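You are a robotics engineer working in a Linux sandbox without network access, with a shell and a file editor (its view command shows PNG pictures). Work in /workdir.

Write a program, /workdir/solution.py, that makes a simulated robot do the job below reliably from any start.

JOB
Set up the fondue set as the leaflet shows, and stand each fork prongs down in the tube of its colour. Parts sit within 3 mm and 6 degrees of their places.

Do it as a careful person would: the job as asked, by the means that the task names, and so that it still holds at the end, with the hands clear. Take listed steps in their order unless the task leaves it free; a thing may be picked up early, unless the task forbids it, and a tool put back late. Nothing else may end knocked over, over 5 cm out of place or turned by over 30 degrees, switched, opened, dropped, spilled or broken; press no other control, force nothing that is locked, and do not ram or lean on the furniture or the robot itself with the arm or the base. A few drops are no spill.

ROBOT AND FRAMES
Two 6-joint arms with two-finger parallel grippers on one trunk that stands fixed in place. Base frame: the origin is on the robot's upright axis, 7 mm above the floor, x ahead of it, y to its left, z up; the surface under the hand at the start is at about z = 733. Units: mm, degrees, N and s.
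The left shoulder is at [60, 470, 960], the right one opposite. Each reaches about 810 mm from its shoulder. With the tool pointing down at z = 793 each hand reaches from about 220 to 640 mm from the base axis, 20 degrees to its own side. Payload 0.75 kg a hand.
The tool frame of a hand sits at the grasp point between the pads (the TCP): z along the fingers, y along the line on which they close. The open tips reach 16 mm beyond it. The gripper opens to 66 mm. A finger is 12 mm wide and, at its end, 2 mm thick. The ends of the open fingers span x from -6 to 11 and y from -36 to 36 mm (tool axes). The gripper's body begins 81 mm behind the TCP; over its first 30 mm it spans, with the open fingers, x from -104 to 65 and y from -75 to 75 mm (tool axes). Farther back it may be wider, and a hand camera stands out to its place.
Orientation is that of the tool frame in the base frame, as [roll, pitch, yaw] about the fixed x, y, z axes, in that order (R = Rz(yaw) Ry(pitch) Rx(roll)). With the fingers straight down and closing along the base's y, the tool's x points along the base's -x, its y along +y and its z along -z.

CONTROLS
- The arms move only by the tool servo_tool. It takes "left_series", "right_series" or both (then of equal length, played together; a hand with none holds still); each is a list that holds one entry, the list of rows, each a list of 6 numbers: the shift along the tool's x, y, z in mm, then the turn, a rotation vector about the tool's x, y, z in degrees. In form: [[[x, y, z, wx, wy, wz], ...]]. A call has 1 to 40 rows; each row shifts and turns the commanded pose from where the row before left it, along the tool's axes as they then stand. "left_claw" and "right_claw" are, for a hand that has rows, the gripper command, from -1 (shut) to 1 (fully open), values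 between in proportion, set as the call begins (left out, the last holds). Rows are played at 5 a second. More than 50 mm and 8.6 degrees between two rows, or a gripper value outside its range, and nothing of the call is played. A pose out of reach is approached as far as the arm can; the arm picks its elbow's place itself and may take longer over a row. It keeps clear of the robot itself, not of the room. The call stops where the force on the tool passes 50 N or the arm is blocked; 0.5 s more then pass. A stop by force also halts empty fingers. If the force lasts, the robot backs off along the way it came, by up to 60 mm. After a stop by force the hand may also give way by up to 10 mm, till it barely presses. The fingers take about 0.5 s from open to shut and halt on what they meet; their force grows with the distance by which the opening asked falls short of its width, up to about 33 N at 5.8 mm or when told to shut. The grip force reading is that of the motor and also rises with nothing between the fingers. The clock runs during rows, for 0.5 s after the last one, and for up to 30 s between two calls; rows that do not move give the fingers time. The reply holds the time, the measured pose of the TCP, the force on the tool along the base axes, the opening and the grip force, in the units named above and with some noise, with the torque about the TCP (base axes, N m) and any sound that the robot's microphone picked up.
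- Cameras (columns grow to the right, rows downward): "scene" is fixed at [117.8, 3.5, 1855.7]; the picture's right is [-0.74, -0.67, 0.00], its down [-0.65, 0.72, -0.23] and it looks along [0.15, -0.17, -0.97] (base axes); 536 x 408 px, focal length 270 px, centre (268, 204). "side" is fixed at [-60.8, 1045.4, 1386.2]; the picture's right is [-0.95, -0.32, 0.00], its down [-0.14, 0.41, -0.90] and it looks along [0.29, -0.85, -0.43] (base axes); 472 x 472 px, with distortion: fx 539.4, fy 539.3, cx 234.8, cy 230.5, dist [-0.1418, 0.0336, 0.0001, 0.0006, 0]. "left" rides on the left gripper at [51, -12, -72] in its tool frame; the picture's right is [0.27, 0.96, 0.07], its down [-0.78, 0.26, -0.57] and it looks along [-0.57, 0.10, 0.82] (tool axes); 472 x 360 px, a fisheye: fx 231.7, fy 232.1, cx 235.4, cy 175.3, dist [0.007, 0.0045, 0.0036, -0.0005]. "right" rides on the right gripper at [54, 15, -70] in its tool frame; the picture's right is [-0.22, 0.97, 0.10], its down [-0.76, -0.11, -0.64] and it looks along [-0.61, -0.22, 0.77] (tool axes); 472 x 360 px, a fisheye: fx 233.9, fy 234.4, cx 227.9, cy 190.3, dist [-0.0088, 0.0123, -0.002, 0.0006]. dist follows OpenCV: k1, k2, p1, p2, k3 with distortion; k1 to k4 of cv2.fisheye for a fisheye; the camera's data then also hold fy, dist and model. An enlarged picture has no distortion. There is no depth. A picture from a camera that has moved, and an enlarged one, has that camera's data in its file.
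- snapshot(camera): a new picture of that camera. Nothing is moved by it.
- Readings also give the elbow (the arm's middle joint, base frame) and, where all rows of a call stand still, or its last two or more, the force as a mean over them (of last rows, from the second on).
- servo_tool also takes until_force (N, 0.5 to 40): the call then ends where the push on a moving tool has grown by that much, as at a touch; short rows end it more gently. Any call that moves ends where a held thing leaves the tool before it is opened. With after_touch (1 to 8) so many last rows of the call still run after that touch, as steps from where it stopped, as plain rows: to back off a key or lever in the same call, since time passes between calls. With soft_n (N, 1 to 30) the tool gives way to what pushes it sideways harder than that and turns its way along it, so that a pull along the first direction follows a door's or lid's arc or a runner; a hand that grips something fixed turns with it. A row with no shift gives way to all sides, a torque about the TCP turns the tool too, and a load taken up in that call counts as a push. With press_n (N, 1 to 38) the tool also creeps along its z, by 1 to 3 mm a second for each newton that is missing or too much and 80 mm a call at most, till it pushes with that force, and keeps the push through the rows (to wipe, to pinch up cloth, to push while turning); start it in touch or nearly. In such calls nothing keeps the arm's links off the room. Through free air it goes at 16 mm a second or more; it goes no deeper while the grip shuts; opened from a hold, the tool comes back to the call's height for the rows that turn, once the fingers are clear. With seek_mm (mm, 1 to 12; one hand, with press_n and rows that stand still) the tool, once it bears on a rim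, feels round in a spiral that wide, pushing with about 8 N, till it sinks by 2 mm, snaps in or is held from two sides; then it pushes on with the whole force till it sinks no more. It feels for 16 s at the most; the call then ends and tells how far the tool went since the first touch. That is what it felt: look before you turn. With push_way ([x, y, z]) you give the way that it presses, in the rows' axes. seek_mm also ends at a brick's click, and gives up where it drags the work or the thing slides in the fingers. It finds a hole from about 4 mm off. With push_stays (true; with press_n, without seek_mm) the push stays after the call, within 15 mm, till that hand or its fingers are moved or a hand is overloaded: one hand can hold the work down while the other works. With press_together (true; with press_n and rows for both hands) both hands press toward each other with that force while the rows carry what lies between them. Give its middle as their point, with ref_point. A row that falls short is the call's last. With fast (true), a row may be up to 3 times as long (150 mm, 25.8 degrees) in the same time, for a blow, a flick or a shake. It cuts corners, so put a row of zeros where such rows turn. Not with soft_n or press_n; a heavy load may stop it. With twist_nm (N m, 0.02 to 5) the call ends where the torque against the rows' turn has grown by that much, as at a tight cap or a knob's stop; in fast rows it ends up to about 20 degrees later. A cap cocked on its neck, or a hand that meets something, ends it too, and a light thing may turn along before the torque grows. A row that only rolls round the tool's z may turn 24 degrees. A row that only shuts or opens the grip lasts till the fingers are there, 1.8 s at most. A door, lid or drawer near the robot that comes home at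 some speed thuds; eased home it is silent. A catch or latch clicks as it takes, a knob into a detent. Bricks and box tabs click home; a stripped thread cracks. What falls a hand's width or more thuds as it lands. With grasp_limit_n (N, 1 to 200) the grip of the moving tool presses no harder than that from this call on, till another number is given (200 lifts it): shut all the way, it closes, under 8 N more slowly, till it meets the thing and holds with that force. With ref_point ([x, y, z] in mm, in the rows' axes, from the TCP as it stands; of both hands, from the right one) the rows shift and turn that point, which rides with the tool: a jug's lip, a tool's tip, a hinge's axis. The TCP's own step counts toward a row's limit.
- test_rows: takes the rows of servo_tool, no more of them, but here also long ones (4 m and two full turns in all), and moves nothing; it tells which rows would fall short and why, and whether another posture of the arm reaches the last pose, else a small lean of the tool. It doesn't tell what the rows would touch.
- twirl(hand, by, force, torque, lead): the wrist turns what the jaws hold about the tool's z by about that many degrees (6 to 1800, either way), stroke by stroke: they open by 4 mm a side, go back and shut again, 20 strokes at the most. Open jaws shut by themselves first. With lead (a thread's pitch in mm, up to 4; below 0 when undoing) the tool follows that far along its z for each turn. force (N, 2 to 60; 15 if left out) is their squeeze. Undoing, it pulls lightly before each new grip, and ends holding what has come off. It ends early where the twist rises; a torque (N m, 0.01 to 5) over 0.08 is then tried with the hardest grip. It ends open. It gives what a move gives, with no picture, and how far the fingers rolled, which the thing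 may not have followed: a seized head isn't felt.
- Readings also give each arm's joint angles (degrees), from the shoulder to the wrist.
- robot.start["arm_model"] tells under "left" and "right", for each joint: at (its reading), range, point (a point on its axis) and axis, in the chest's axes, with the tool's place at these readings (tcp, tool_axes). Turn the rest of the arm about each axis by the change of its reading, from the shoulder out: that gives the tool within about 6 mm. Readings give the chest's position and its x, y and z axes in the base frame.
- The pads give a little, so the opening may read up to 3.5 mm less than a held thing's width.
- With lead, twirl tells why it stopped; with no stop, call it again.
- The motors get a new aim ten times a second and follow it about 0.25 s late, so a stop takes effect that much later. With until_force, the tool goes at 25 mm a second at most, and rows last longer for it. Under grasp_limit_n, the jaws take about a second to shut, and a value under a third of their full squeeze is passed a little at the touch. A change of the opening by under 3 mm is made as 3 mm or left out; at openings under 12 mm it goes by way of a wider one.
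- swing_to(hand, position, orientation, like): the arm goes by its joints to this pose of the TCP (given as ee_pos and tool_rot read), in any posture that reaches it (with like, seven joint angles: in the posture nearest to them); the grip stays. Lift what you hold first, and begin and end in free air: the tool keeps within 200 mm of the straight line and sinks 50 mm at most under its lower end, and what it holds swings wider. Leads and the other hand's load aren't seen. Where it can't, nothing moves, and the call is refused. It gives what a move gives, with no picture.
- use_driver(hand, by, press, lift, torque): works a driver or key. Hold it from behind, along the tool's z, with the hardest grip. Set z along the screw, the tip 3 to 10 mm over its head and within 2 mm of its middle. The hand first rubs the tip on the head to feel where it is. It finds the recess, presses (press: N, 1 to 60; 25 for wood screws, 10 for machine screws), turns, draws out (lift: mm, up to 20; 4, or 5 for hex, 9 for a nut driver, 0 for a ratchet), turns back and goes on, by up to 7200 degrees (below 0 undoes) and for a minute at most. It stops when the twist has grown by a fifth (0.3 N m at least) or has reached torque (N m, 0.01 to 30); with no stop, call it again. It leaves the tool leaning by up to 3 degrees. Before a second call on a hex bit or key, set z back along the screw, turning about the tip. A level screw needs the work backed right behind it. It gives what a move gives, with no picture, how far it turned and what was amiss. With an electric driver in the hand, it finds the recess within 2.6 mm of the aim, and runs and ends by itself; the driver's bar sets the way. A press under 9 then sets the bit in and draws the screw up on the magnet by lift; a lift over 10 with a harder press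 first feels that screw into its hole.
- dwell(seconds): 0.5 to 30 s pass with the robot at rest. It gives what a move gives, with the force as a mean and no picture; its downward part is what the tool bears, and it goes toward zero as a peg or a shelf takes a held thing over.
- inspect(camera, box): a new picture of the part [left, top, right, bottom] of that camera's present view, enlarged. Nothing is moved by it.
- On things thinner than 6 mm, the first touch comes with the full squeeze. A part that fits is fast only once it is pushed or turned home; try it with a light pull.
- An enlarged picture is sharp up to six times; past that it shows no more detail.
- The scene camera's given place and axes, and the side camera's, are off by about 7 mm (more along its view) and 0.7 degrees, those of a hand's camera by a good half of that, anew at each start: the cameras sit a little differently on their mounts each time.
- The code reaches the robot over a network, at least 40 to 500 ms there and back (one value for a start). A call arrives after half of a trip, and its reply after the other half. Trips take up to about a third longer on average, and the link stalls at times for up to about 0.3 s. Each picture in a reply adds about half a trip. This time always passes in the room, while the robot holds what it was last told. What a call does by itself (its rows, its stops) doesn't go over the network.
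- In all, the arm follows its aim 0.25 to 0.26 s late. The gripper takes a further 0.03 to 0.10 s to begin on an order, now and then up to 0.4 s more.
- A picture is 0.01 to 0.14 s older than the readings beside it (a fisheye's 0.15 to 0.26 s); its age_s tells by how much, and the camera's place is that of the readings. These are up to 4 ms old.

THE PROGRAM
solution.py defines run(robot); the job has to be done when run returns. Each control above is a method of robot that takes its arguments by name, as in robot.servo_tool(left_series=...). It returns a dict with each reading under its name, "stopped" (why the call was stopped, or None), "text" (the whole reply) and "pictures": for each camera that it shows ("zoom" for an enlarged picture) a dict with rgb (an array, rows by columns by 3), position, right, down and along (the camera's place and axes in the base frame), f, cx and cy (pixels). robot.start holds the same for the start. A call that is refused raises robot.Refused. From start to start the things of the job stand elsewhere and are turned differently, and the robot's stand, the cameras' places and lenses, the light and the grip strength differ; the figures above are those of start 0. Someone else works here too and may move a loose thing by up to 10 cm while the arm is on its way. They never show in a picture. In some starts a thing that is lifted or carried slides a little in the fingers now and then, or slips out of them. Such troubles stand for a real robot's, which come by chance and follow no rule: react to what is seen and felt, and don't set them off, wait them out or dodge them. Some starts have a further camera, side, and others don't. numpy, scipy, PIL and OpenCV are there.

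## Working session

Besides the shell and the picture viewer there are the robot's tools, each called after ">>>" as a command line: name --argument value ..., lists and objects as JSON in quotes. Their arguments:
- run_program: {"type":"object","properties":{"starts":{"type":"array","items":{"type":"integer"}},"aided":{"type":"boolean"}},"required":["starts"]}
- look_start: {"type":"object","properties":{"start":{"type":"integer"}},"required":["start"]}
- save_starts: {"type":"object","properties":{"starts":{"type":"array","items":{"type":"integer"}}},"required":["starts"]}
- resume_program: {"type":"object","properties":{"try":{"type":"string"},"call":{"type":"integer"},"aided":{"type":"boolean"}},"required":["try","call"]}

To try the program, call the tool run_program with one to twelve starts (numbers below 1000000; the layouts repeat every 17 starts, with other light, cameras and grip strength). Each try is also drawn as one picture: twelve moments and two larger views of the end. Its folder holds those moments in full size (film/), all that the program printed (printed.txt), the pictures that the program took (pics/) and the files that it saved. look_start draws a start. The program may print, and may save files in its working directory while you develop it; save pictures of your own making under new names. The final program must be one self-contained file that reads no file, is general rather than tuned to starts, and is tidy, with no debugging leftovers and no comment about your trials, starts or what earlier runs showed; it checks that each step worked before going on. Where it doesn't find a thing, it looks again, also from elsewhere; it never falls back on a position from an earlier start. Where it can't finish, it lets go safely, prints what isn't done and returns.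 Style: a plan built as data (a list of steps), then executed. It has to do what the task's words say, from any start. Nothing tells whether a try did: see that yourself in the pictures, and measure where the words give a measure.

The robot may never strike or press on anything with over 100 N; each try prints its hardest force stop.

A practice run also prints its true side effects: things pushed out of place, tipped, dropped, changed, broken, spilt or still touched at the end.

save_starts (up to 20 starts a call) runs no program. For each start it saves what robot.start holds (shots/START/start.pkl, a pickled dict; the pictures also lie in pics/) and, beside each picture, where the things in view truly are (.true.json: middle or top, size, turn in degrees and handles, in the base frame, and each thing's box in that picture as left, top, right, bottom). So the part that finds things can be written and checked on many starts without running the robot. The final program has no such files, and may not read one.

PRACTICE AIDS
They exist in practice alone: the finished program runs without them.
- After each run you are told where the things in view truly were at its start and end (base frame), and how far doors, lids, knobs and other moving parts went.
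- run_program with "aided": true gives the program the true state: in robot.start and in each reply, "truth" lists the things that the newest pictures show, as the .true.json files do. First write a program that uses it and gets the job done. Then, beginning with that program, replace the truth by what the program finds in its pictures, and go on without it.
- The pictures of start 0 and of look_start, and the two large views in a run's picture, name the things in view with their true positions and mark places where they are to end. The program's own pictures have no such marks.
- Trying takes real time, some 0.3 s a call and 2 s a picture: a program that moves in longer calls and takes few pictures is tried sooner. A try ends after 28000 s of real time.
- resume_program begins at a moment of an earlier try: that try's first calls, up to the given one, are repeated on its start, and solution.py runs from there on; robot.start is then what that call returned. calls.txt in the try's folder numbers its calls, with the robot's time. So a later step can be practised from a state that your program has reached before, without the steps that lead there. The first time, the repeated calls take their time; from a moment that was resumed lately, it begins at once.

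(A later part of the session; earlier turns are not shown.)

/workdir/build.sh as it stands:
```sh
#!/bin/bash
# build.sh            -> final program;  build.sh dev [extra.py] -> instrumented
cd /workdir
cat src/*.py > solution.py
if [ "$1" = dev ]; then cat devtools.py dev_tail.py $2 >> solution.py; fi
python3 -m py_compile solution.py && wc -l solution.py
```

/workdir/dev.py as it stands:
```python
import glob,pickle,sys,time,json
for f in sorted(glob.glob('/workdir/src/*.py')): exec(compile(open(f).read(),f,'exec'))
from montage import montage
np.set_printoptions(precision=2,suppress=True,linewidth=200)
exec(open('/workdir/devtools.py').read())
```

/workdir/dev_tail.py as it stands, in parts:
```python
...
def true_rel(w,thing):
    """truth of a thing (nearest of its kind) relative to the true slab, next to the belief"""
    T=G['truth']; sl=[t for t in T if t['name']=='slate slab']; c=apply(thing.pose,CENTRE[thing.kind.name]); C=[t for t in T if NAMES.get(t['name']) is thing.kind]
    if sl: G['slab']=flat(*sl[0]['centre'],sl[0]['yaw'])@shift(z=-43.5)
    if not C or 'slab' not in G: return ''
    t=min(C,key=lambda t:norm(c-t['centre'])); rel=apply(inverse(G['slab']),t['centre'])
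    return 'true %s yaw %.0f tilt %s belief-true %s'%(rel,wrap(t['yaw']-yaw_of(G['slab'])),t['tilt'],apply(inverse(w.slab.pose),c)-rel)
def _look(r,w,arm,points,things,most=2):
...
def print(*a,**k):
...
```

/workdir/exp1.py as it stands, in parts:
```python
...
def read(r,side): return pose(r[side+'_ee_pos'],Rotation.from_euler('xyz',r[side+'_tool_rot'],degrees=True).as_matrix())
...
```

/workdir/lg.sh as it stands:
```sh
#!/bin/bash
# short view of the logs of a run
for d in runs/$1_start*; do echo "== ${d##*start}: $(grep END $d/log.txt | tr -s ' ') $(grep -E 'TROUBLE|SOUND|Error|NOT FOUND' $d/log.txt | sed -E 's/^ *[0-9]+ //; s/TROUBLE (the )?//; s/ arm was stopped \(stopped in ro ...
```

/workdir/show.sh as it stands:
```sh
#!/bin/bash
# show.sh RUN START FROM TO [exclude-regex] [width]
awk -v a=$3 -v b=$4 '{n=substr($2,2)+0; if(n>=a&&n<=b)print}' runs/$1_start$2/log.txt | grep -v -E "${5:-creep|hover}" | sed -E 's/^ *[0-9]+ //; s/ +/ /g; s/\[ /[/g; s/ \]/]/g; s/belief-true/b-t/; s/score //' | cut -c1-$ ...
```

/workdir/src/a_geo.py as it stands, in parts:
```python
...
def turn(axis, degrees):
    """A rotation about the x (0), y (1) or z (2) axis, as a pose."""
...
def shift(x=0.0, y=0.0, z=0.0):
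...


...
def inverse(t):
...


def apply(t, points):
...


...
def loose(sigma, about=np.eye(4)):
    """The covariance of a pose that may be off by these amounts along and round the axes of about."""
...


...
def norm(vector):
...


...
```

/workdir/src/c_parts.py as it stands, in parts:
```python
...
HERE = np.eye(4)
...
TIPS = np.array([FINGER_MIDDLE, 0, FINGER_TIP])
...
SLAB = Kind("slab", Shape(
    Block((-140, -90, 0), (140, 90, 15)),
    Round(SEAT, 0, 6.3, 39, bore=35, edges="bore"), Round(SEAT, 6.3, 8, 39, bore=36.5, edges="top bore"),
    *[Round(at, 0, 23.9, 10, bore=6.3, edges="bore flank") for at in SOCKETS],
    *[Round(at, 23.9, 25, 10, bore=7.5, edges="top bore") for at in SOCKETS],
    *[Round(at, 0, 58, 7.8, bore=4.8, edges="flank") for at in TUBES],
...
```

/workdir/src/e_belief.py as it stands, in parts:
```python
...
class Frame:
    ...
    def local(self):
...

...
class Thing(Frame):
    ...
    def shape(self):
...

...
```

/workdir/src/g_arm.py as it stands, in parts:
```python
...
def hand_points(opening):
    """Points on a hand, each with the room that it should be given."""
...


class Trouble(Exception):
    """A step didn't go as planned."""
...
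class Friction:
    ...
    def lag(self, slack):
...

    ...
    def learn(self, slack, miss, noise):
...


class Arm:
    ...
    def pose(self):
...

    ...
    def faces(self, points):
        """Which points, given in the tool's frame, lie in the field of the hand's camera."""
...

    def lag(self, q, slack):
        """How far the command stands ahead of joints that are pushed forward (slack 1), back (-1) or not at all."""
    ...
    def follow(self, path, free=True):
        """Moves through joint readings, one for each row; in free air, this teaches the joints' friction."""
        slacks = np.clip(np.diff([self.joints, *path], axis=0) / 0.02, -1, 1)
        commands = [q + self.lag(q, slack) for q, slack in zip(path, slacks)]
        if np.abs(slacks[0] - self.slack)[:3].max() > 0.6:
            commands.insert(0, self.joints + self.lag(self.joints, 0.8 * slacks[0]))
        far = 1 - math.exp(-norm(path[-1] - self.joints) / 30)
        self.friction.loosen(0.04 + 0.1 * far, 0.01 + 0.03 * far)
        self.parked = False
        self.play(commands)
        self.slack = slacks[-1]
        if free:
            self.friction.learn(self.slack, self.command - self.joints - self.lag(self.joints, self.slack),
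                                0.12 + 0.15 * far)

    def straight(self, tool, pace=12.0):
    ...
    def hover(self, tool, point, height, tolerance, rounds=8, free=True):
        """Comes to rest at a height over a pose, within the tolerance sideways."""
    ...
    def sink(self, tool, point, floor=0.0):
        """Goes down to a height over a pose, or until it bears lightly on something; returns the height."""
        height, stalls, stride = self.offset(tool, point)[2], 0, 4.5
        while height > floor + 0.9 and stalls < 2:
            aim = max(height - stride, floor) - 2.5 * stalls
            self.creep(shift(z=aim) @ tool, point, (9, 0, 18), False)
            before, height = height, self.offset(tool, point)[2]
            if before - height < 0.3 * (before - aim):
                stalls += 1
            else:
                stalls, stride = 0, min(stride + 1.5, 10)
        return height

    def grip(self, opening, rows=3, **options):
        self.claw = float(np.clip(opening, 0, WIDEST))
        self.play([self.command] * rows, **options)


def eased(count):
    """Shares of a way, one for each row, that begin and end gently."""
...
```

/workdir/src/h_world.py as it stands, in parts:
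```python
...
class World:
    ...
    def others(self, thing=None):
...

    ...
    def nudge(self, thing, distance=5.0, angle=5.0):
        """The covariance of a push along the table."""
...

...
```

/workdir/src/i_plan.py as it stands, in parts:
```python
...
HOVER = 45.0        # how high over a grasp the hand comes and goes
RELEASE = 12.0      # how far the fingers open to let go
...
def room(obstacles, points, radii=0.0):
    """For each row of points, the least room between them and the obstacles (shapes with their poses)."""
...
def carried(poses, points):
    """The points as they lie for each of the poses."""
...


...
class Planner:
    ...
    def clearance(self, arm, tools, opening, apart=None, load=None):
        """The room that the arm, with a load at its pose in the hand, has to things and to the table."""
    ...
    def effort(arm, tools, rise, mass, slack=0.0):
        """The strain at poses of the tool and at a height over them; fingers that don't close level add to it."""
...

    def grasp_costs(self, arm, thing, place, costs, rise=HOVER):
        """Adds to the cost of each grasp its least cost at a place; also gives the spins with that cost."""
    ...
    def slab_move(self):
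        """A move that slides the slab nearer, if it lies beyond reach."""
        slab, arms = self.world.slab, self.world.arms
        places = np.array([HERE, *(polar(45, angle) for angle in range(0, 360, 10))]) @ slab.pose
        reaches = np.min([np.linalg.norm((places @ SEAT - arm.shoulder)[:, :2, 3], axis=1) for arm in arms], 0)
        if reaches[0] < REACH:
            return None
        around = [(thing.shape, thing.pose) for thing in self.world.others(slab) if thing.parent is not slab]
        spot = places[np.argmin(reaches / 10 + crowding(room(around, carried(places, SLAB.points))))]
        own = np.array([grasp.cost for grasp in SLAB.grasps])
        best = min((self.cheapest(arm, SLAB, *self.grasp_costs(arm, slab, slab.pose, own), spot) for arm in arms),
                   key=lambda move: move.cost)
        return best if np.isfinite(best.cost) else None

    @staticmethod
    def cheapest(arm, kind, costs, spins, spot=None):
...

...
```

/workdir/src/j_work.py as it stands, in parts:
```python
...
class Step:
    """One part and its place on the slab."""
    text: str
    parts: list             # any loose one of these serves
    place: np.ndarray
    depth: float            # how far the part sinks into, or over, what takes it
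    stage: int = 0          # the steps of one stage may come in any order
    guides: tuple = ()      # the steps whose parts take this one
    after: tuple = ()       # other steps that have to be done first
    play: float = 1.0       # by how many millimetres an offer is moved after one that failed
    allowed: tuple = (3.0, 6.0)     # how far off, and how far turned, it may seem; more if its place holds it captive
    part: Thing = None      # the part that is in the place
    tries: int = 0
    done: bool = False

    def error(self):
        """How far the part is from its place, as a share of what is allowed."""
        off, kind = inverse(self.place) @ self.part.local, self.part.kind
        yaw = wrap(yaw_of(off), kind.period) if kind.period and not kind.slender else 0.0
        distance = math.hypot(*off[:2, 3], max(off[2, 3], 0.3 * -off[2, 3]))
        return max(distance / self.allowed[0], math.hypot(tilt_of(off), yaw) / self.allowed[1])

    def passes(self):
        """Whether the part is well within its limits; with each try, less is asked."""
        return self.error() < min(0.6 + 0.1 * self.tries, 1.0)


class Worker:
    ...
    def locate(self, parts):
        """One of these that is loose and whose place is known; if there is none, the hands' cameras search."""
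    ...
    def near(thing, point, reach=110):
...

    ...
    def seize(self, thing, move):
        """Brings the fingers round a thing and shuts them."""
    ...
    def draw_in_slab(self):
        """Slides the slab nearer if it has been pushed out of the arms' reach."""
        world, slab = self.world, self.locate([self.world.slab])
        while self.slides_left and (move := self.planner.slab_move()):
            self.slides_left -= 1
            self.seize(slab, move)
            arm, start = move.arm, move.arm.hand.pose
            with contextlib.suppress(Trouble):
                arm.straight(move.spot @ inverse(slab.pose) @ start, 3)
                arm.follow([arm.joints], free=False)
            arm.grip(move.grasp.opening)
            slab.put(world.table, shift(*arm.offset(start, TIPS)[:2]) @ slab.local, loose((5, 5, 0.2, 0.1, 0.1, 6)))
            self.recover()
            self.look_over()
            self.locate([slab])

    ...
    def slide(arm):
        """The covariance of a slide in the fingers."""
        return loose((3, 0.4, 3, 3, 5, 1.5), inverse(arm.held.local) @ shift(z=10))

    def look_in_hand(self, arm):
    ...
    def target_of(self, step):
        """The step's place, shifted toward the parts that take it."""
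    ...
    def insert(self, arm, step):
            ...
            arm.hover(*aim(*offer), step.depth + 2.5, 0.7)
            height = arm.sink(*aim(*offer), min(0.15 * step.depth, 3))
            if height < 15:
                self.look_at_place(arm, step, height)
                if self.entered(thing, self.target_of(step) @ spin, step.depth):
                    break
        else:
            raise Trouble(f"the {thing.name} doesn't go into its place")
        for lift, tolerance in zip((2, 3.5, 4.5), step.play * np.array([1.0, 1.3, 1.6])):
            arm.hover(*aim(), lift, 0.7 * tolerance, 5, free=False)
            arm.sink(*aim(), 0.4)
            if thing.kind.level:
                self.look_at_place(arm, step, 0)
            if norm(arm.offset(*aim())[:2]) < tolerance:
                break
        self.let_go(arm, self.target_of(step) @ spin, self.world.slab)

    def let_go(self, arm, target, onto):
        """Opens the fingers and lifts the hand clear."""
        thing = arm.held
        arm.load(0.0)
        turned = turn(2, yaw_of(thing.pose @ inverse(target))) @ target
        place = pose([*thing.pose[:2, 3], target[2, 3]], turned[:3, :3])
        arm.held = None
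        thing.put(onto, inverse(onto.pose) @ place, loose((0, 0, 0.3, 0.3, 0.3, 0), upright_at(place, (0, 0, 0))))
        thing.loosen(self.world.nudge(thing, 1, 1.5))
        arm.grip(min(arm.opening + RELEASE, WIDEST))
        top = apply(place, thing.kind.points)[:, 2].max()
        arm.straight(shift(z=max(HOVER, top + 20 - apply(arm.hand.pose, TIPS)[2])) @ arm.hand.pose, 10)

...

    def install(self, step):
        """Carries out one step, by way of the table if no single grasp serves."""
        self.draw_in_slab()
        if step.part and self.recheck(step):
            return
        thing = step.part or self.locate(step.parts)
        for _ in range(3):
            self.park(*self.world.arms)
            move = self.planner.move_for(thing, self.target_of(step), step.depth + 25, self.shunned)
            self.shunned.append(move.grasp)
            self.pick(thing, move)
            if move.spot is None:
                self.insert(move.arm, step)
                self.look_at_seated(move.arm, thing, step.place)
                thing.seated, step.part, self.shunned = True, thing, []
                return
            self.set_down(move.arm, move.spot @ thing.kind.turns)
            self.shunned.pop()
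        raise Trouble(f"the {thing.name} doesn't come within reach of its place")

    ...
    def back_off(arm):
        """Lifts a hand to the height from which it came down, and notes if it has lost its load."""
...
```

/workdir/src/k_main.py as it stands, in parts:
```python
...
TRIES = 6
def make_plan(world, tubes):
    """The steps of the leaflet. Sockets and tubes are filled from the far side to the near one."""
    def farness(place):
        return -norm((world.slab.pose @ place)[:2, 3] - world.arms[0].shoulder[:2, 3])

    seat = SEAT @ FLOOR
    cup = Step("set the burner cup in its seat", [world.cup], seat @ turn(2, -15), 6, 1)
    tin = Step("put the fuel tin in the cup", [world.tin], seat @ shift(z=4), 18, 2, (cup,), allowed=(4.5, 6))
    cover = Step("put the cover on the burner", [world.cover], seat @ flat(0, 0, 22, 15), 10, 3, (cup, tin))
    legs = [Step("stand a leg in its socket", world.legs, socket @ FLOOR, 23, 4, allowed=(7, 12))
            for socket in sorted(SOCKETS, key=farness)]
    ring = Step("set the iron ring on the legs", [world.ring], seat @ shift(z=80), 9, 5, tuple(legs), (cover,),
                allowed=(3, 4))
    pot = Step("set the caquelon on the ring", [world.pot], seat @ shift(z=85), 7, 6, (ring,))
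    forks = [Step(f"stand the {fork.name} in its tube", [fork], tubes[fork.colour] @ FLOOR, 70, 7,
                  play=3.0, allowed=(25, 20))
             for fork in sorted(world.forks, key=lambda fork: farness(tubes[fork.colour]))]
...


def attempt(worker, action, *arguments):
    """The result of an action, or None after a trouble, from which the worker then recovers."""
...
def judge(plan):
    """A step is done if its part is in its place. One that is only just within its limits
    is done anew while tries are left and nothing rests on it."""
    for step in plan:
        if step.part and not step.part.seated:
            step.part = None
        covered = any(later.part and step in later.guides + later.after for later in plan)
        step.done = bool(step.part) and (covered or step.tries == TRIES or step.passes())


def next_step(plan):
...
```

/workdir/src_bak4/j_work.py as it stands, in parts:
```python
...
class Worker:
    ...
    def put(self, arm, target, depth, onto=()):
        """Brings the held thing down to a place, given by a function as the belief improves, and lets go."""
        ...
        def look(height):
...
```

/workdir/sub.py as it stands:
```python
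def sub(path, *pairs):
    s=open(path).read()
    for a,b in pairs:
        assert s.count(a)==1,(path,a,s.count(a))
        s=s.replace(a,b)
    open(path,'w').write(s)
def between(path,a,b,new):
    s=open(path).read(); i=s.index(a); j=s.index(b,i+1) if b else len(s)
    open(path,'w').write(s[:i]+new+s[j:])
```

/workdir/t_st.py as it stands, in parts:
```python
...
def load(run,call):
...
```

```bash
cd /workdir && python3 - <<'E'
from sub import *
sub('src/g_arm.py',('''                stalls, stride = 0, min(stride + 1.5, 10)
        return height
''','''                stalls, stride = 0, min(stride + 1.5, 10)
        if stalls:
            self.relax()
        return height

    def relax(self):
        """Stops pushing."""
        self.follow([self.joints], free=False)
'''))
sub('src/i_plan.py',('''        own = np.array([grasp.cost for grasp in SLAB.grasps])
        best = min((self.cheapest(arm, SLAB, *self.grasp_costs(arm, slab, slab.pose, own), spot) for arm in arms),
                   key=lambda move: move.cost)
        return best if np.isfinite(best.cost) else None
''','''        return self.slide_for(slab, spot)

    def slide_for(self, thing, spot):
        """The best way, if there is one, to slide a thing to a spot that is close by."""
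        own = np.array([grasp.cost for grasp in thing.kind.grasps])
        best = min((self.cheapest(arm, thing.kind, *self.grasp_costs(arm, thing, thing.pose, own), spot)
                    for arm in self.world.arms), key=lambda move: move.cost)
        return best if np.isfinite(best.cost) else None
'''))
sub('src/j_work.py',('''                arm.follow([arm.joints], free=False)
''','''                arm.relax()
'''),('''        """The covariance of a slide in the fingers."""
        return loose((3, 0.4, 3, 3, 5, 1.5), inverse(arm.held.local) @ shift(z=10))
''','''        """The covariance of a slide in the fingers. A fork's swing can be told only if its prongs are in view."""
        thing = arm.held
        swing = 0.7 if thing.kind.slender and not arm.faces(thing.local[None, :3, 3])[0] else 5
        return loose((3, 0.4, 3, 0.6 * swing, swing, 1.5), inverse(thing.local) @ shift(z=10))
'''),('''        distance = math.hypot(*off[:2, 3], max(off[2, 3], 0.3 * -off[2, 3]))
''','''        aside = max(norm(apply(off - HERE, share * kind.shape.middle * [1, 1, 0])[:2]) for share in (0, 1))
        distance = math.hypot(aside, max(off[2, 3], 0.3 * -off[2, 3]))
'''),('''    part: Thing = None      # the part that is in the place
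''','''    part: Thing = None      # the part that is in the place
    riders: tuple = ()      # the steps whose parts are resting on it
'''),('''step.play * np.array([1.0, 1.3, 1.6])''','''min(step.allowed[0] / 3, 3) * np.array([1.0, 1.3, 1.6])'''),
('''    def install(self, step):
''','''    def straighten(self, step):
        """Turns a part in its place, together with the parts that rest on it."""
        world, move = self.world, self.planner.slide_for(step.part, self.target_of(step))
        if not move:
            raise Trouble(f"there is no way to grip the {step.part.name}")
        arm = move.arm
        self.seize(step.part, move)
        arm.hover(self.target_of(step) @ move.grasp.at, TIPS, 0, 0.6, 4, free=False)
        arm.relax()
        arm.grip(move.grasp.opening)
        change, parts = step.place @ inverse(step.part.local), [each.part for each in (step, *step.riders)]
        for part in parts:
            part.put(world.slab, change @ part.local, world.nudge(part, 1, 2))
        self.back_off(arm)
        shown = [(world.slab, None)] + [(part, world.nudge(part, 2, 4)) for part in parts if part.kind.has_handle]
        world.look(arm, self.near(step.part, step.part.middle), shown)

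    def install(self, step):
'''),('''            return
        thing = step.part or self.locate(step.parts)
''','''            return
        if step.riders:
            self.straighten(step)
            return
        thing = step.part or self.locate(step.parts)
'''),('''            arm.held = None
        rise, arm.ceiling''','''            arm.held = None
        if not arm.held and not arm.claw:
            arm.grip(arm.opening + RELEASE)
        rise, arm.ceiling'''))
sub('src/k_main.py',('allowed=(4.5, 6)','allowed=(6, 6)'),('''tuple(legs), (cover,),
                allowed=(3, 4))''','''tuple(legs),
                (cup, cover), allowed=(3, 4))'''),
('''    is done anew while tries are left and nothing rests on it."""
    for step in plan:
        if step.part and not step.part.seated:
            step.part = None
        covered = any(later.part and step in later.guides + later.after for later in plan)
        step.done = bool(step.part) and (covered or step.tries == TRIES or step.passes())
''','''    is done anew while tries are left and it can still be moved."""
    for step in reversed(plan):
        if step.part and step.part.seated:
            step.riders = tuple(later for later in plan if later.part and step in later.guides)
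            pinned = (any(later.part and step in later.after for later in plan)
                      or bool(step.riders) and not step.part.kind.has_handle)
            step.done = pinned or step.tries == TRIES or step.passes()
        else:
            step.part, step.riders, step.done = None, (), False
'''))
E
cat > x_str.py <<'E'
def experiment(robot):
    worker=Worker(robot)
    tubes=next(filter(None,(attempt(worker,worker.prepare) for _ in range(TRIES))),None)
    plan=make_plan(worker.world,tubes); del plan[3:]; cup=plan[0]; right=cup.place; cup.place=right@turn(2,-2); n=0
    while step:=next_step(plan):
        step.tries+=1; attempt(worker,worker.install,step); attempt(worker,worker.look_over)
        if n==0 and plan[1].part: n=1; cup.place=right@turn(2,-8); cup.tries=0
        if n==1 and plan[2].part: n=2; cup.place=right; cup.tries=0
        judge(plan)
E
awk 'length>120{print FILENAME": "FNR}' src/*.py; ./build.sh dev x_str.py
```

```text
2471 solution.py
```

>>> run_program --starts '[27,24,26,23]' --aided true

```text
start 27: the program ran to its end; ended at 705 s after 415 calls; force stops 0; side effects: none; picture: runs/035_start27/film.png
truly, at the start (base frame, mm): slate slab middle [589.0, -117.0, 780.0], turned -91.0 degrees; burner cup middle [346.0, -156.0, 747.0], turned 173.0 degrees; fuel paste tin middle [451.0, -310.0, 750.0], turned -51.0 degrees; burner cover middle [358.0, -29.0, 744.0], turned 57.0 degrees; stove leg middle [467.0, -402.0, 786.0], turned -102.0 degrees; stove leg middle [468.0, -444.0, 786.0], turned 35.0 degrees; stove leg middle [469.0, -486.0, 786.0], turned 162.0 degrees; iron ring middle [623.0, 125.0, 751.0], turned 100.0 degrees; small caquelon middle [716.0, -427.0, 770.0], turned 2.0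 degrees; long fork middle [424.0, 169.0, 742.0], turned -101.0 degrees; long fork middle [396.0, 185.0, 742.0], turned -95.0 degrees; long fork middle [282.0, 171.0, 742.0], turned -87.0 degrees; long fork middle [333.0, 225.0, 742.0], turned -73.0 degrees; leg block middle [468.0, -444.0, 749.0], turned -89.0 degrees; wooden rest middle [625.0, 130.0, 742.0], turned -104.0 degrees
truly, at the end (base frame, mm): slate slab middle [589.0, -117.0, 780.0], turned -91.0 degrees; burner cup middle [564.0, -64.0, 764.0], turned -106.0 degrees; fuel paste tin middle [590.0, -72.0, 771.0], turned 26.0 degrees; burner cover middle [563.0, -79.0, 783.0], turned -76.0 degrees; stove leg middle [467.0, -402.0, 786.0], turned -102.0 degrees; stove leg middle [468.0, -444.0, 786.0], turned 35.0 degrees; stove leg middle [469.0, -486.0, 786.0], turned 162.0 degrees; iron ring middle [623.0, 125.0, 751.0], turned 100.0 degrees; small caquelon middle [716.0, -427.0, 770.0], turned 2.0 degrees; long fork middle [424.0, 169.0, 742.0], turned -101.0 degrees; long fork middle [396.0, 185.0, 742.0], turned -95.0 degrees; long fork middle [282.0, 171.0, 742.0], turned -87.0 degrees; long fork middle [333.0, 225.0, 742.0], turned -73.0 degrees

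start 24: the program ran to its end; ended at 775 s after 428 calls; force stops 0; side effects: none; picture: runs/035_start24/film.png
truly, at the start (base frame, mm): slate slab middle [634.0, -161.0, 782.0], turned -107.0 degrees; burner cup middle [452.0, -151.0, 750.0], turned -100.0 degrees; fuel paste tin middle [441.0, -282.0, 753.0], turned -127.0 degrees; burner cover middle [443.0, -8.0, 746.0], turned 160.0 degrees; stove leg middle [404.0, -379.0, 788.0], turned -172.0 degrees; stove leg middle [421.0, -418.0, 788.0], turned -131.0 degrees; stove leg middle [438.0, -456.0, 788.0], turned -89.0 degrees; iron ring middle [656.0, 147.0, 753.0], turned 92.0 degrees; small caquelon middle [594.0, -505.0, 772.0], turned 93.0 degrees; long fork middle [456.0, 189.0, 745.0], turned -103.0 degrees; long fork middle [500.0, 160.0, 745.0], turned -94.0 degrees; long fork middle [534.0, 99.0, 745.0], turned -92.0 degrees; long fork middle [412.0, 184.0, 745.0], turned -91.0 degrees; leg block middle [421.0, -418.0, 751.0], turned -67.0 degrees
truly, at the end (base frame, mm): slate slab middle [634.0, -161.0, 782.0], turned -107.0 degrees; burner cup middle [626.0, -104.0, 767.0], turned -124.0 degrees; fuel paste tin middle [648.0, -119.0, 774.0], turned -69.0 degrees; burner cover middle [621.0, -118.0, 785.0], turned -93.0 degrees; stove leg middle [404.0, -379.0, 788.0], turned -172.0 degrees; stove leg middle [421.0, -418.0, 788.0], turned -131.0 degrees; stove leg middle [438.0, -456.0, 788.0], turned -89.0 degrees; iron ring middle [656.0, 147.0, 753.0], turned 92.0 degrees; small caquelon middle [594.0, -505.0, 772.0], turned 93.0 degrees; long fork middle [456.0, 189.0, 745.0], turned -103.0 degrees; long fork middle [500.0, 160.0, 745.0], turned -94.0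 degrees; long fork middle [534.0, 99.0, 745.0], turned -92.0 degrees; long fork middle [412.0, 184.0, 745.0], turned -91.0 degrees

start 26: the program ran to its end; ended at 569 s after 413 calls; force stops 0; side effects: none; picture: runs/035_start26/film.png
truly, at the start (base frame, mm): slate slab middle [534.0, -162.0, 774.0], turned -38.0 degrees; burner cup middle [326.0, -186.0, 742.0], turned 163.0 degrees; fuel paste tin middle [277.0, -350.0, 745.0], turned -77.0 degrees; burner cover middle [322.0, -28.0, 738.0], turned -7.0 degrees; stove leg middle [299.0, -434.0, 780.0], turned 160.0 degrees; stove leg middle [289.0, -475.0, 780.0], turned -79.0 degrees; stove leg middle [280.0, -516.0, 780.0], turned 171.0 degrees; iron ring middle [575.0, 72.0, 745.0], turned 78.0 degrees; small caquelon middle [549.0, -533.0, 764.0], turned 73.0 degrees; long fork middle [338.0, 198.0, 737.0], turned -82.0 degrees; long fork middle [424.0, 104.0, 737.0], turned 88.0 degrees; long fork middle [376.0, 202.0, 737.0], turned 100.0 degrees; long fork middle [273.0, 189.0, 737.0], turned -90.0 degrees; wooden rest middle [572.0, 72.0, 737.0], turned -95.0 degrees; leg block middle [289.0, -475.0, 743.0], turned -103.0 degrees
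truly, at the end (base frame, mm): slate slab middle [527.0, -246.0, 774.0], turned -38.0 degrees; burner cup middle [470.0, -234.0, 759.0], turned -53.0 degrees; fuel paste tin middle [491.0, -217.0, 766.0], turned -172.0 degrees; burner cover middle [481.0, -241.0, 777.0], turned -23.0 degrees; stove leg middle [299.0, -434.0, 780.0], turned 160.0 degrees; stove leg middle [289.0, -475.0, 780.0], turned -79.0 degrees; stove leg middle [280.0, -516.0, 780.0], turned 171.0 degrees; iron ring middle [575.0, 72.0, 745.0], turned 78.0 degrees; small caquelon middle [549.0, -533.0, 764.0], turned 73.0 degrees; long fork middle [338.0, 198.0, 737.0], turned -82.0 degrees; long fork middle [424.0, 104.0, 737.0], turned 88.0 degrees; long fork middle [376.0, 202.0, 737.0], turned 100.0 degrees; long fork middle [273.0, 189.0, 737.0], turned -90.0 degrees; leg block middle [289.0, -475.0, 743.0], turned -103.0 degrees

start 23: the program ran to its end; ended at 715 s after 413 calls; force stops 0; side effects: none; picture: runs/035_start23/film.png
truly, at the start (base frame, mm): slate slab middle [547.0, -30.0, 781.0], turned -83.0 degrees; burner cup middle [344.0, -82.0, 749.0], turned 34.0 degrees; fuel paste tin middle [441.0, -241.0, 752.0], turned -77.0 degrees; burner cover middle [313.0, 98.0, 745.0], turned 12.0 degrees; stove leg middle [455.0, -372.0, 787.0], turned -111.0 degrees; stove leg middle [464.0, -413.0, 787.0], turned 32.0 degrees; stove leg middle [473.0, -454.0, 787.0], turned -16.0 degrees; iron ring middle [604.0, 241.0, 752.0], turned 108.0 degrees; small caquelon middle [628.0, -323.0, 771.0], turned -5.0 degrees; long fork middle [381.0, 231.0, 744.0], turned -90.0 degrees; long fork middle [337.0, 303.0, 744.0], turned 94.0 degrees;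 long fork middle [305.0, 323.0, 744.0], turned 93.0 degrees; long fork middle [438.0, 260.0, 744.0], turned -90.0 degrees; wooden rest middle [602.0, 245.0, 744.0], turned -94.0 degrees
truly, at the end (base frame, mm): slate slab middle [547.0, -30.0, 781.0], turned -83.0 degrees; burner cup middle [515.0, 19.0, 766.0], turned -98.0 degrees; fuel paste tin middle [542.0, 17.0, 773.0], turned -7.0 degrees; burner cover middle [516.0, 7.0, 784.0], turned -68.0 degrees; stove leg middle [455.0, -372.0, 787.0], turned -111.0 degrees; stove leg middle [464.0, -413.0, 787.0], turned 32.0 degrees; stove leg middle [473.0, -454.0, 787.0], turned -16.0 degrees; iron ring middle [604.0, 241.0, 752.0], turned 108.0 degrees; small caquelon middle [628.0, -323.0, 771.0], turned -5.0 degrees; long fork middle [381.0, 231.0, 744.0], turned -90.0 degrees; long fork middle [337.0, 303.0, 744.0], turned 94.0 degrees; long fork middle [305.0, 323.0, 744.0], turned 93.0 degrees; long fork middle [438.0, 260.0, 744.0], turned -90.0 degrees
```

```bash
cd /workdir && ./lg.sh 035 | grep ==; for s in 27 24 26 23; do echo $s; grep DONE runs/035_start$s/log.txt | sed -E 's/^ *[0-9]+ //; s/ +/ /g; s/DONE (burner|fuel)//; s/error (\S+) \[.* (\S+) ?\] true.*yaw (\S+).*/\1 \2 \3/' | tr '\n' ';'; echo; done
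```

```text
== 23:  712 #413 END real 532 
== 24:  766 #428 END real 520 #219 there is no way to grip the burner cup;#235 there is no way to grip the burner cup;#251 there is no way to grip the burner cup;#267 there is no way to grip the burner cup;#283 there is no way to grip the burner cup;#299 there is no way to grip the burner cup;
== 26:  567 #413 END real 451 #36 slab isn't where it was;
== 27:  700 #415 END real 517 
27
#104  cup 0.37 0.2 -17;#182  tin 0.30 -74.6 115;#224  cup 0.37 0.6 -23;#298  cover 0.80 0.2 15;#339  cup 0.35 0.1 -15;#403  cover 0.37 0.2 15;
24
#122  cup 2.02 0.3 -17;#139  cup 0.49 -0.3 -17;#202  tin 0.47 119.9 38;#414  cover 0.53 -0.2 14;
26
#145  cup 0.22 -0.9 -18;#206  tin 0.34 -14.9 -137;#242  cup 0.26 -0.4 -24;#298  cover 0.50 -0. 15;#328  cup 0.41 -0.3 -15;#402  cover 0.68 0.5 15;
23
#152  cup 0.14 -0.4 -17;#203  tin 0.33 -74.9 72;#235  cup 0.31 0.5 -23;#297  cover 0.18 -0.2 15;#331  cup 0.23 0.1 -15;#404  cover 0.66 0.3 15;
```

```bash
cd /workdir && grep -h "DONE burner cover" runs/03[45]_start*/log.txt | sed -E 's/^ *[0-9]+ //; s/ +/ /g; s/DONE burner cover error//; s/belief-true/b-t/'; cat > t_g.py <<'E'
exec(open('t_st.py').read())
k,w=load('035_start24',219); p=k.planner; c=w.cup
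for a in w.arms:
    tools=c.pose@c.kind.grips[:18]
    print(a.side,p.effort(a,tools,HOVER,.03).round(0),p.clearance(a,tools,26,c)[0].round(1),sep='\n')
print([ (t.name,room([(t.shape,t.pose)],carried(tools,hand_points(26)[0]),hand_points(26)[1]).min().round(1)) for t in w.others()][:9])
E
python3 t_g.py
```

```text
#250  0.14 [-0.2 -0.2 -1. -0.1 -0.1 -0.3] true [-38.8 -25.9 46.5] yaw 14 tilt 0 b-t [ 0.5 -0.4 -1. ]
#252  0.10 [-0. 0. -1. -0.1 -0. -0. ] true [-38.5 -26.7 46.5] yaw 15 tilt 0 b-t [ 0.4 0.7 -1. ]
#329  0.12 [ 0.2 -0.1 -1. -0. -0.1 0.2] true [-37.4 -25.8 46.5] yaw 15 tilt 0 b-t [-0.3 -0.3 -0.9]
#322  0.24 [ 0.5 -0.5 -1. 0. -0.1 -0.3] true [-37.5 -26.9 46.5] yaw 15 tilt 0 b-t [-0.1 0.5 -1. ]
#298  0.34 [-1. -0.2 -1.1 -0.1 -0.1 -0.3] true [-38.5 -26.5 46.5] yaw 14 tilt 0 b-t [-0.5 -0. -1.1]
#236  0.21 [-0.6 -0. -1. 0. 0.1 0.4] true [-38.1 -26. 46.5] yaw 16 tilt 0 b-t [-0.2 -0.2 -1. ]
#284  0.24 [-0.6 0.2 -1. -0.1 -0. -0.1] true [-38.6 -25.7 46.5] yaw 15 tilt 0 b-t [-0.2 -0.4 -0.9]
#237  0.25 [ 0.7 -0. -1. 0. -0.1 0.3] true [-36.5 -26.4 46.5] yaw 15 tilt 0 b-t [-0.7 0.5 -1. ]
#285  0.51 [ 1.1 1. -1. -0.1 -0. -0.1] true [-37. -24.9 46.5] yaw 15 tilt 0 b-t [-0.3 0. -1. ]
#246  0.18 [-0.4 0.3 -1. -0. -0.1 -0.3] true [-38.6 -25. 46.5] yaw 14 tilt 0 b-t [ 0. -1. -1.]
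#297  0.18 [-0.4 -0.2 -0.9 0. 0. -0.2] true [-38.5 -26.5 46.5] yaw 15 tilt 0 b-t [ 0.1 0.2 -0.9]
#404  0.66 [-1.9 0.6 -1. -0. -0. 0.3] true [-40.5 -26.3 46.5] yaw 15 tilt 0 b-t [ 0.7 0.3 -1. ]
#414  0.53 [ 1.6 0.2 -1. 0.1 0. -0.2] true [-37.3 -25. 46.5] yaw 14 tilt 0 b-t [ 0.7 -0.5 -1. ]
#298  0.50 [-1.3 0.6 -0.9 -0.1 -0.1 -0. ] true [-39.5 -25.8 46.5] yaw 15 tilt 0 b-t [ 0. -0. -0.8]
#402  0.68 [-1.5 1.4 -0.9 -0.2 -0. 0.5] true [-39.3 -24.4 46.5] yaw 15 tilt 0 b-t [-0.3 -0.7 -0.8]
#298  0.80 [-1.6 -1.7 -0.8 -0.2 -0. 0.2] true [-38.5 -27.7 46.5] yaw 15 tilt 0 b-t [-0.5 -0.5 -0.7]
#403  0.37 [ 0.2 -1. -0.9 -0.1 -0. 0.2] true [-37.5 -26.7 46.5] yaw 15 tilt 0 b-t [ 0.1 -0.3 -0.9]
right
[inf inf inf inf inf inf inf inf inf inf inf inf inf inf inf inf inf inf]
[-5.2  1.   6.6  6.6  6.6  6.6  6.6  6.6  6.5  6.5  6.6  6.6  6.6  6.6  6.6  5.5 -1.4 -7.5]
left
[inf inf inf inf inf inf inf inf inf inf inf inf inf inf inf inf inf inf]
[-17.9 -28.9 -32.4 -42.5 -21.5 -18.1  -0.8   6.6   6.5  -5.8 -15.4 -20.8 -19.2 -21.6 -41.  -30.2 -27.1 -16.2]
[('slab', np.float64(-7.5)), ('leaflet', np.float64(45.0)), ('caquelon', np.float64(45.0)), ('iron ring', np.float64(45.0)), ('wooden rest', np.float64(45.0)), ('leg block', np.float64(45.0)), ('burner cover', np.float64(7.1)), ('burner cup', np.float64(-1.0)), ('fuel tin', np.float64(-7.2))]
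```

```bash
cd /workdir && ./show.sh 035 23 378 404 'survey|slab|cup|tin' 125; echo; ./show.sh 035 27 272 298 'survey|slab|cup|tin|pic' 125
```

```text
#378 creep err [0.3 -0.2 -1.1] 0.6 sl 0+0--+ open 10.8
#378 sink [0.3 -0.2 -0.7]
#380 pic 102 burner cover 0.83 len 466 d [0.2 0.1 0.2 0. -0. 0.] 
#380 burner cover tilt 0.4 true [-38.5 -26.5 47.5] yaw 15 tilt 1 b-t [-0.1 0.3 -1.6]
#382 pic 103 burner cover 0.76 len 138 d [-0. -0. -0. 0. 0. 0.] 
#382 pic 104 burner cover 0.82 len 41 d [0.1 1.1 -0.5 0.4 -0.7 -0.2] 
#382 burner cover tilt 1.3 true [-38.5 -26.5 47.5] yaw 15 tilt 1 b-t [-0.2 1.6 -2.2]
#383 creep err [-0.1 1.4 0.8] 0.3 sl --0++- open 10.8
#384 creep err [-0.2 0.2 -0.8] 0.4 sl 000-++ open 10.8
#384 hover 3.5 [-0.2 0.2 3.5]
#385 creep err [-0.1 0.3 -1.5] 0.3 sl 0+0--+ open 10.8
#385 sink [-0.1 0.3 -1.1]
#387 pic 105 burner cover 0.83 len 482 d [-0.1 -0.9 0.5 -0.2 0.5 0.3] 
#387 burner cover tilt 0.7 true [-39.6 -27.4 47.5] yaw 16 tilt 1 b-t [0.6 -0. -1.4]
#389 pic 106 burner cover 0.75 len 137 d [-0. -0. -0. -0.1 0.2 0.1] 
#389 pic 107 burner cover 0.88 len 49 d [-0.1 -0.8 0.2 -0.2 -0.7 -0.1] 
#389 burner cover tilt 0.8 true [-39.6 -27.4 47.5] yaw 16 tilt 1 b-t [0.7 -0.6 -1.2]
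#390 creep err [-1.1 -0.9 -3.3] 0.9 sl 0-0-++ open 10.8
#391 creep err [1. 1.5 2.7] 0.2 sl 0-0--+ open 10.8
#392 creep err [0.5 1.4 1.1] 0.1 sl 0+00+- open 10.8
#393 creep err [0.4 1.1 0.1] 0.2 sl 000-++ open 10.8
#394 creep err [0.4 1.1 0.] 0.2 sl 000-++ open 10.8
#394 hover 4.5 [0.4 1.1 5.7]
#395 creep err [-0.2 0.7 -0.5] 0.3 sl 0+0--+ open 10.8
#395 sink [-0.2 0.7 0.7]
#397 pic 108 burner cover 0.84 len 518 d [0. 0.6 -0. 0.2 0.4 0.1] 
#397 burner cover tilt 0.3 true [-39.5 -26.4 48.5] yaw 16 tilt 0 b-t [-0.2 0.3 -1.3]
#399 pic 109 burner cover 0.75 len 138 d [0. -0. -0. -0. 0.1 0.1] 
#399 pic 110 burner cover 0.84 len 56 d [-0. -0. -0. 0. -0. -0.] 
#399 burner cover tilt 0.4 true [-39.5 -26.4 48.5] yaw 16 tilt 0 b-t [-0.1 0.5 -1.4]
#400 grip 22.8 -> 22.7 0.1
#401 straight err [0.5 0.2 -0.1] 0.3 open 22.7
#403 pic 111 burner cover 0.84 len 540 d [-0.1 0. -1.1 0.3 0.1 0.3] 
#403 burner cover tilt 0.3 true [-40.5 -26.3 46.5] yaw 15 tilt 0 b-t [0.8 0.3 -1.1]
#404 pic 112 burner cover 0.82 len 319 d [-0. 0.1 -0. -0.3 -0.1 -0.2] 
#404 burner cover tilt 0.1 true [-40.5 -26.3 46.5] yaw 15 tilt 0 b-t [0.7 0.3 -1.]
#404 DONE burner cover error 0.66 [-1.9 0.6 -1. -0. -0. 0.3] true [-40.5 -26.3 46.5] yaw 15 tilt 0 b-t [0.7 0.3 -1.]

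#273 burner cover tilt 0.3 true [-38.5 -27.7 46.5] yaw 15 tilt 0 b-t [0.1 -0.7 -0.7]
#275 burner cover tilt 0.2 true [-38.5 -27.7 46.5] yaw 15 tilt 0 b-t [-0.3 -0.6 -0.5]
#275 entered True -0.5 1.5
#276 creep err [-0.8 -1.2 -2.1] 0.4 sl 0-0--- open 11.0
#277 creep err [-1.6 -0.6 -2.7] 0.4 sl 0-0+-+ open 11.0
#278 creep err [-1.5 -0.4 -2.5] 0.2 sl 0-0--+ open 11.0
#279 creep err [-1.5 -0.4 -2.5] 0.2 sl 0-0--+ open 11.0
#280 creep err [-1.5 -0.4 -2.5] 0.2 sl 0-0--+ open 11.0
#280 hover 2 [-1.5 -0.4 -0.5]
#280 sink [-1.5 -0.4 -0.5]
#282 burner cover tilt 0.3 true [-38.5 -27.7 46.5] yaw 15 tilt 0 b-t [-0.2 -0.5 -0.2]
#284 burner cover tilt 0.3 true [-38.5 -27.7 46.5] yaw 15 tilt 0 b-t [-0.6 -0.4 -0.]
#285 creep err [-0.2 -1.4 -2.9] 0.4 sl 0-0-00 open 11.0
#286 creep err [-1.2 -0.6 -3.3] 0.5 sl 0-0+-- open 11.0
#287 creep err [-1.1 -0.2 -3.] 0.4 sl 0-0--+ open 11.0
#288 creep err [-1.1 -0.2 -2.8] 0.4 sl 0-0--+ open 11.0
#289 creep err [-1.1 -0.2 -2.8] 0.4 sl 0-0--+ open 11.0
#289 hover 3.5 [-1.1 -0.2 0.7]
#289 sink [-1.1 -0.2 0.7]
#291 burner cover tilt 0.4 true [-38.5 -27.7 47.5] yaw 15 tilt 0 b-t [-0.4 -0.4 -0.2]
#293 burner cover tilt 0.3 true [-39.5 -27.7 47.5] yaw 15 tilt 0 b-t [0.3 -0.4 -0.2]
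#294 grip 23.0 -> 22.9 0.1
#295 straight err [0.3 -0.7 -0.9] 0.5 open 22.9
#297 burner cover tilt 0.2 true [-38.5 -27.7 46.5] yaw 15 tilt 0 b-t [-0.7 -0.5 -0.6]
#298 burner cover tilt 0.2 true [-38.5 -27.7 46.5] yaw 15 tilt 0 b-t [-0.5 -0.5 -0.8]
#298 DONE burner cover error 0.80 [-1.6 -1.7 -0.8 -0.2 -0. 0.2] true [-38.5 -27.7 46.5] yaw 15 tilt 0 b-t [-0.5 -0.5 -0.7]
```

```bash
cd /workdir && python3 - <<'E'
from sub import *
sub('src/g_arm.py',('''        if free:
            self.friction.learn(self.slack, self.command - self.joints - self.lag(self.joints, self.slack),
                                0.12 + 0.15 * far)
''','''        telling = self.slack if free else np.minimum(self.slack, 0) * [0, 1, 0, 0, 0, 0]
        self.friction.learn(telling, self.command - self.joints - self.lag(self.joints, self.slack), 0.12 + 0.15 * far)
'''),('''"""Moves through joint readings, one for each row; in free air, this teaches the joints' friction."""''',
'''"""Moves through joint readings, one for each row. In free air this teaches the friction
        of all joints; near a touch, only that of a shoulder that lifts."""'''))
E
awk 'length>120{print FILENAME": "FNR}' src/*.py; ./build.sh dev
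```

```text
2462 solution.py
```

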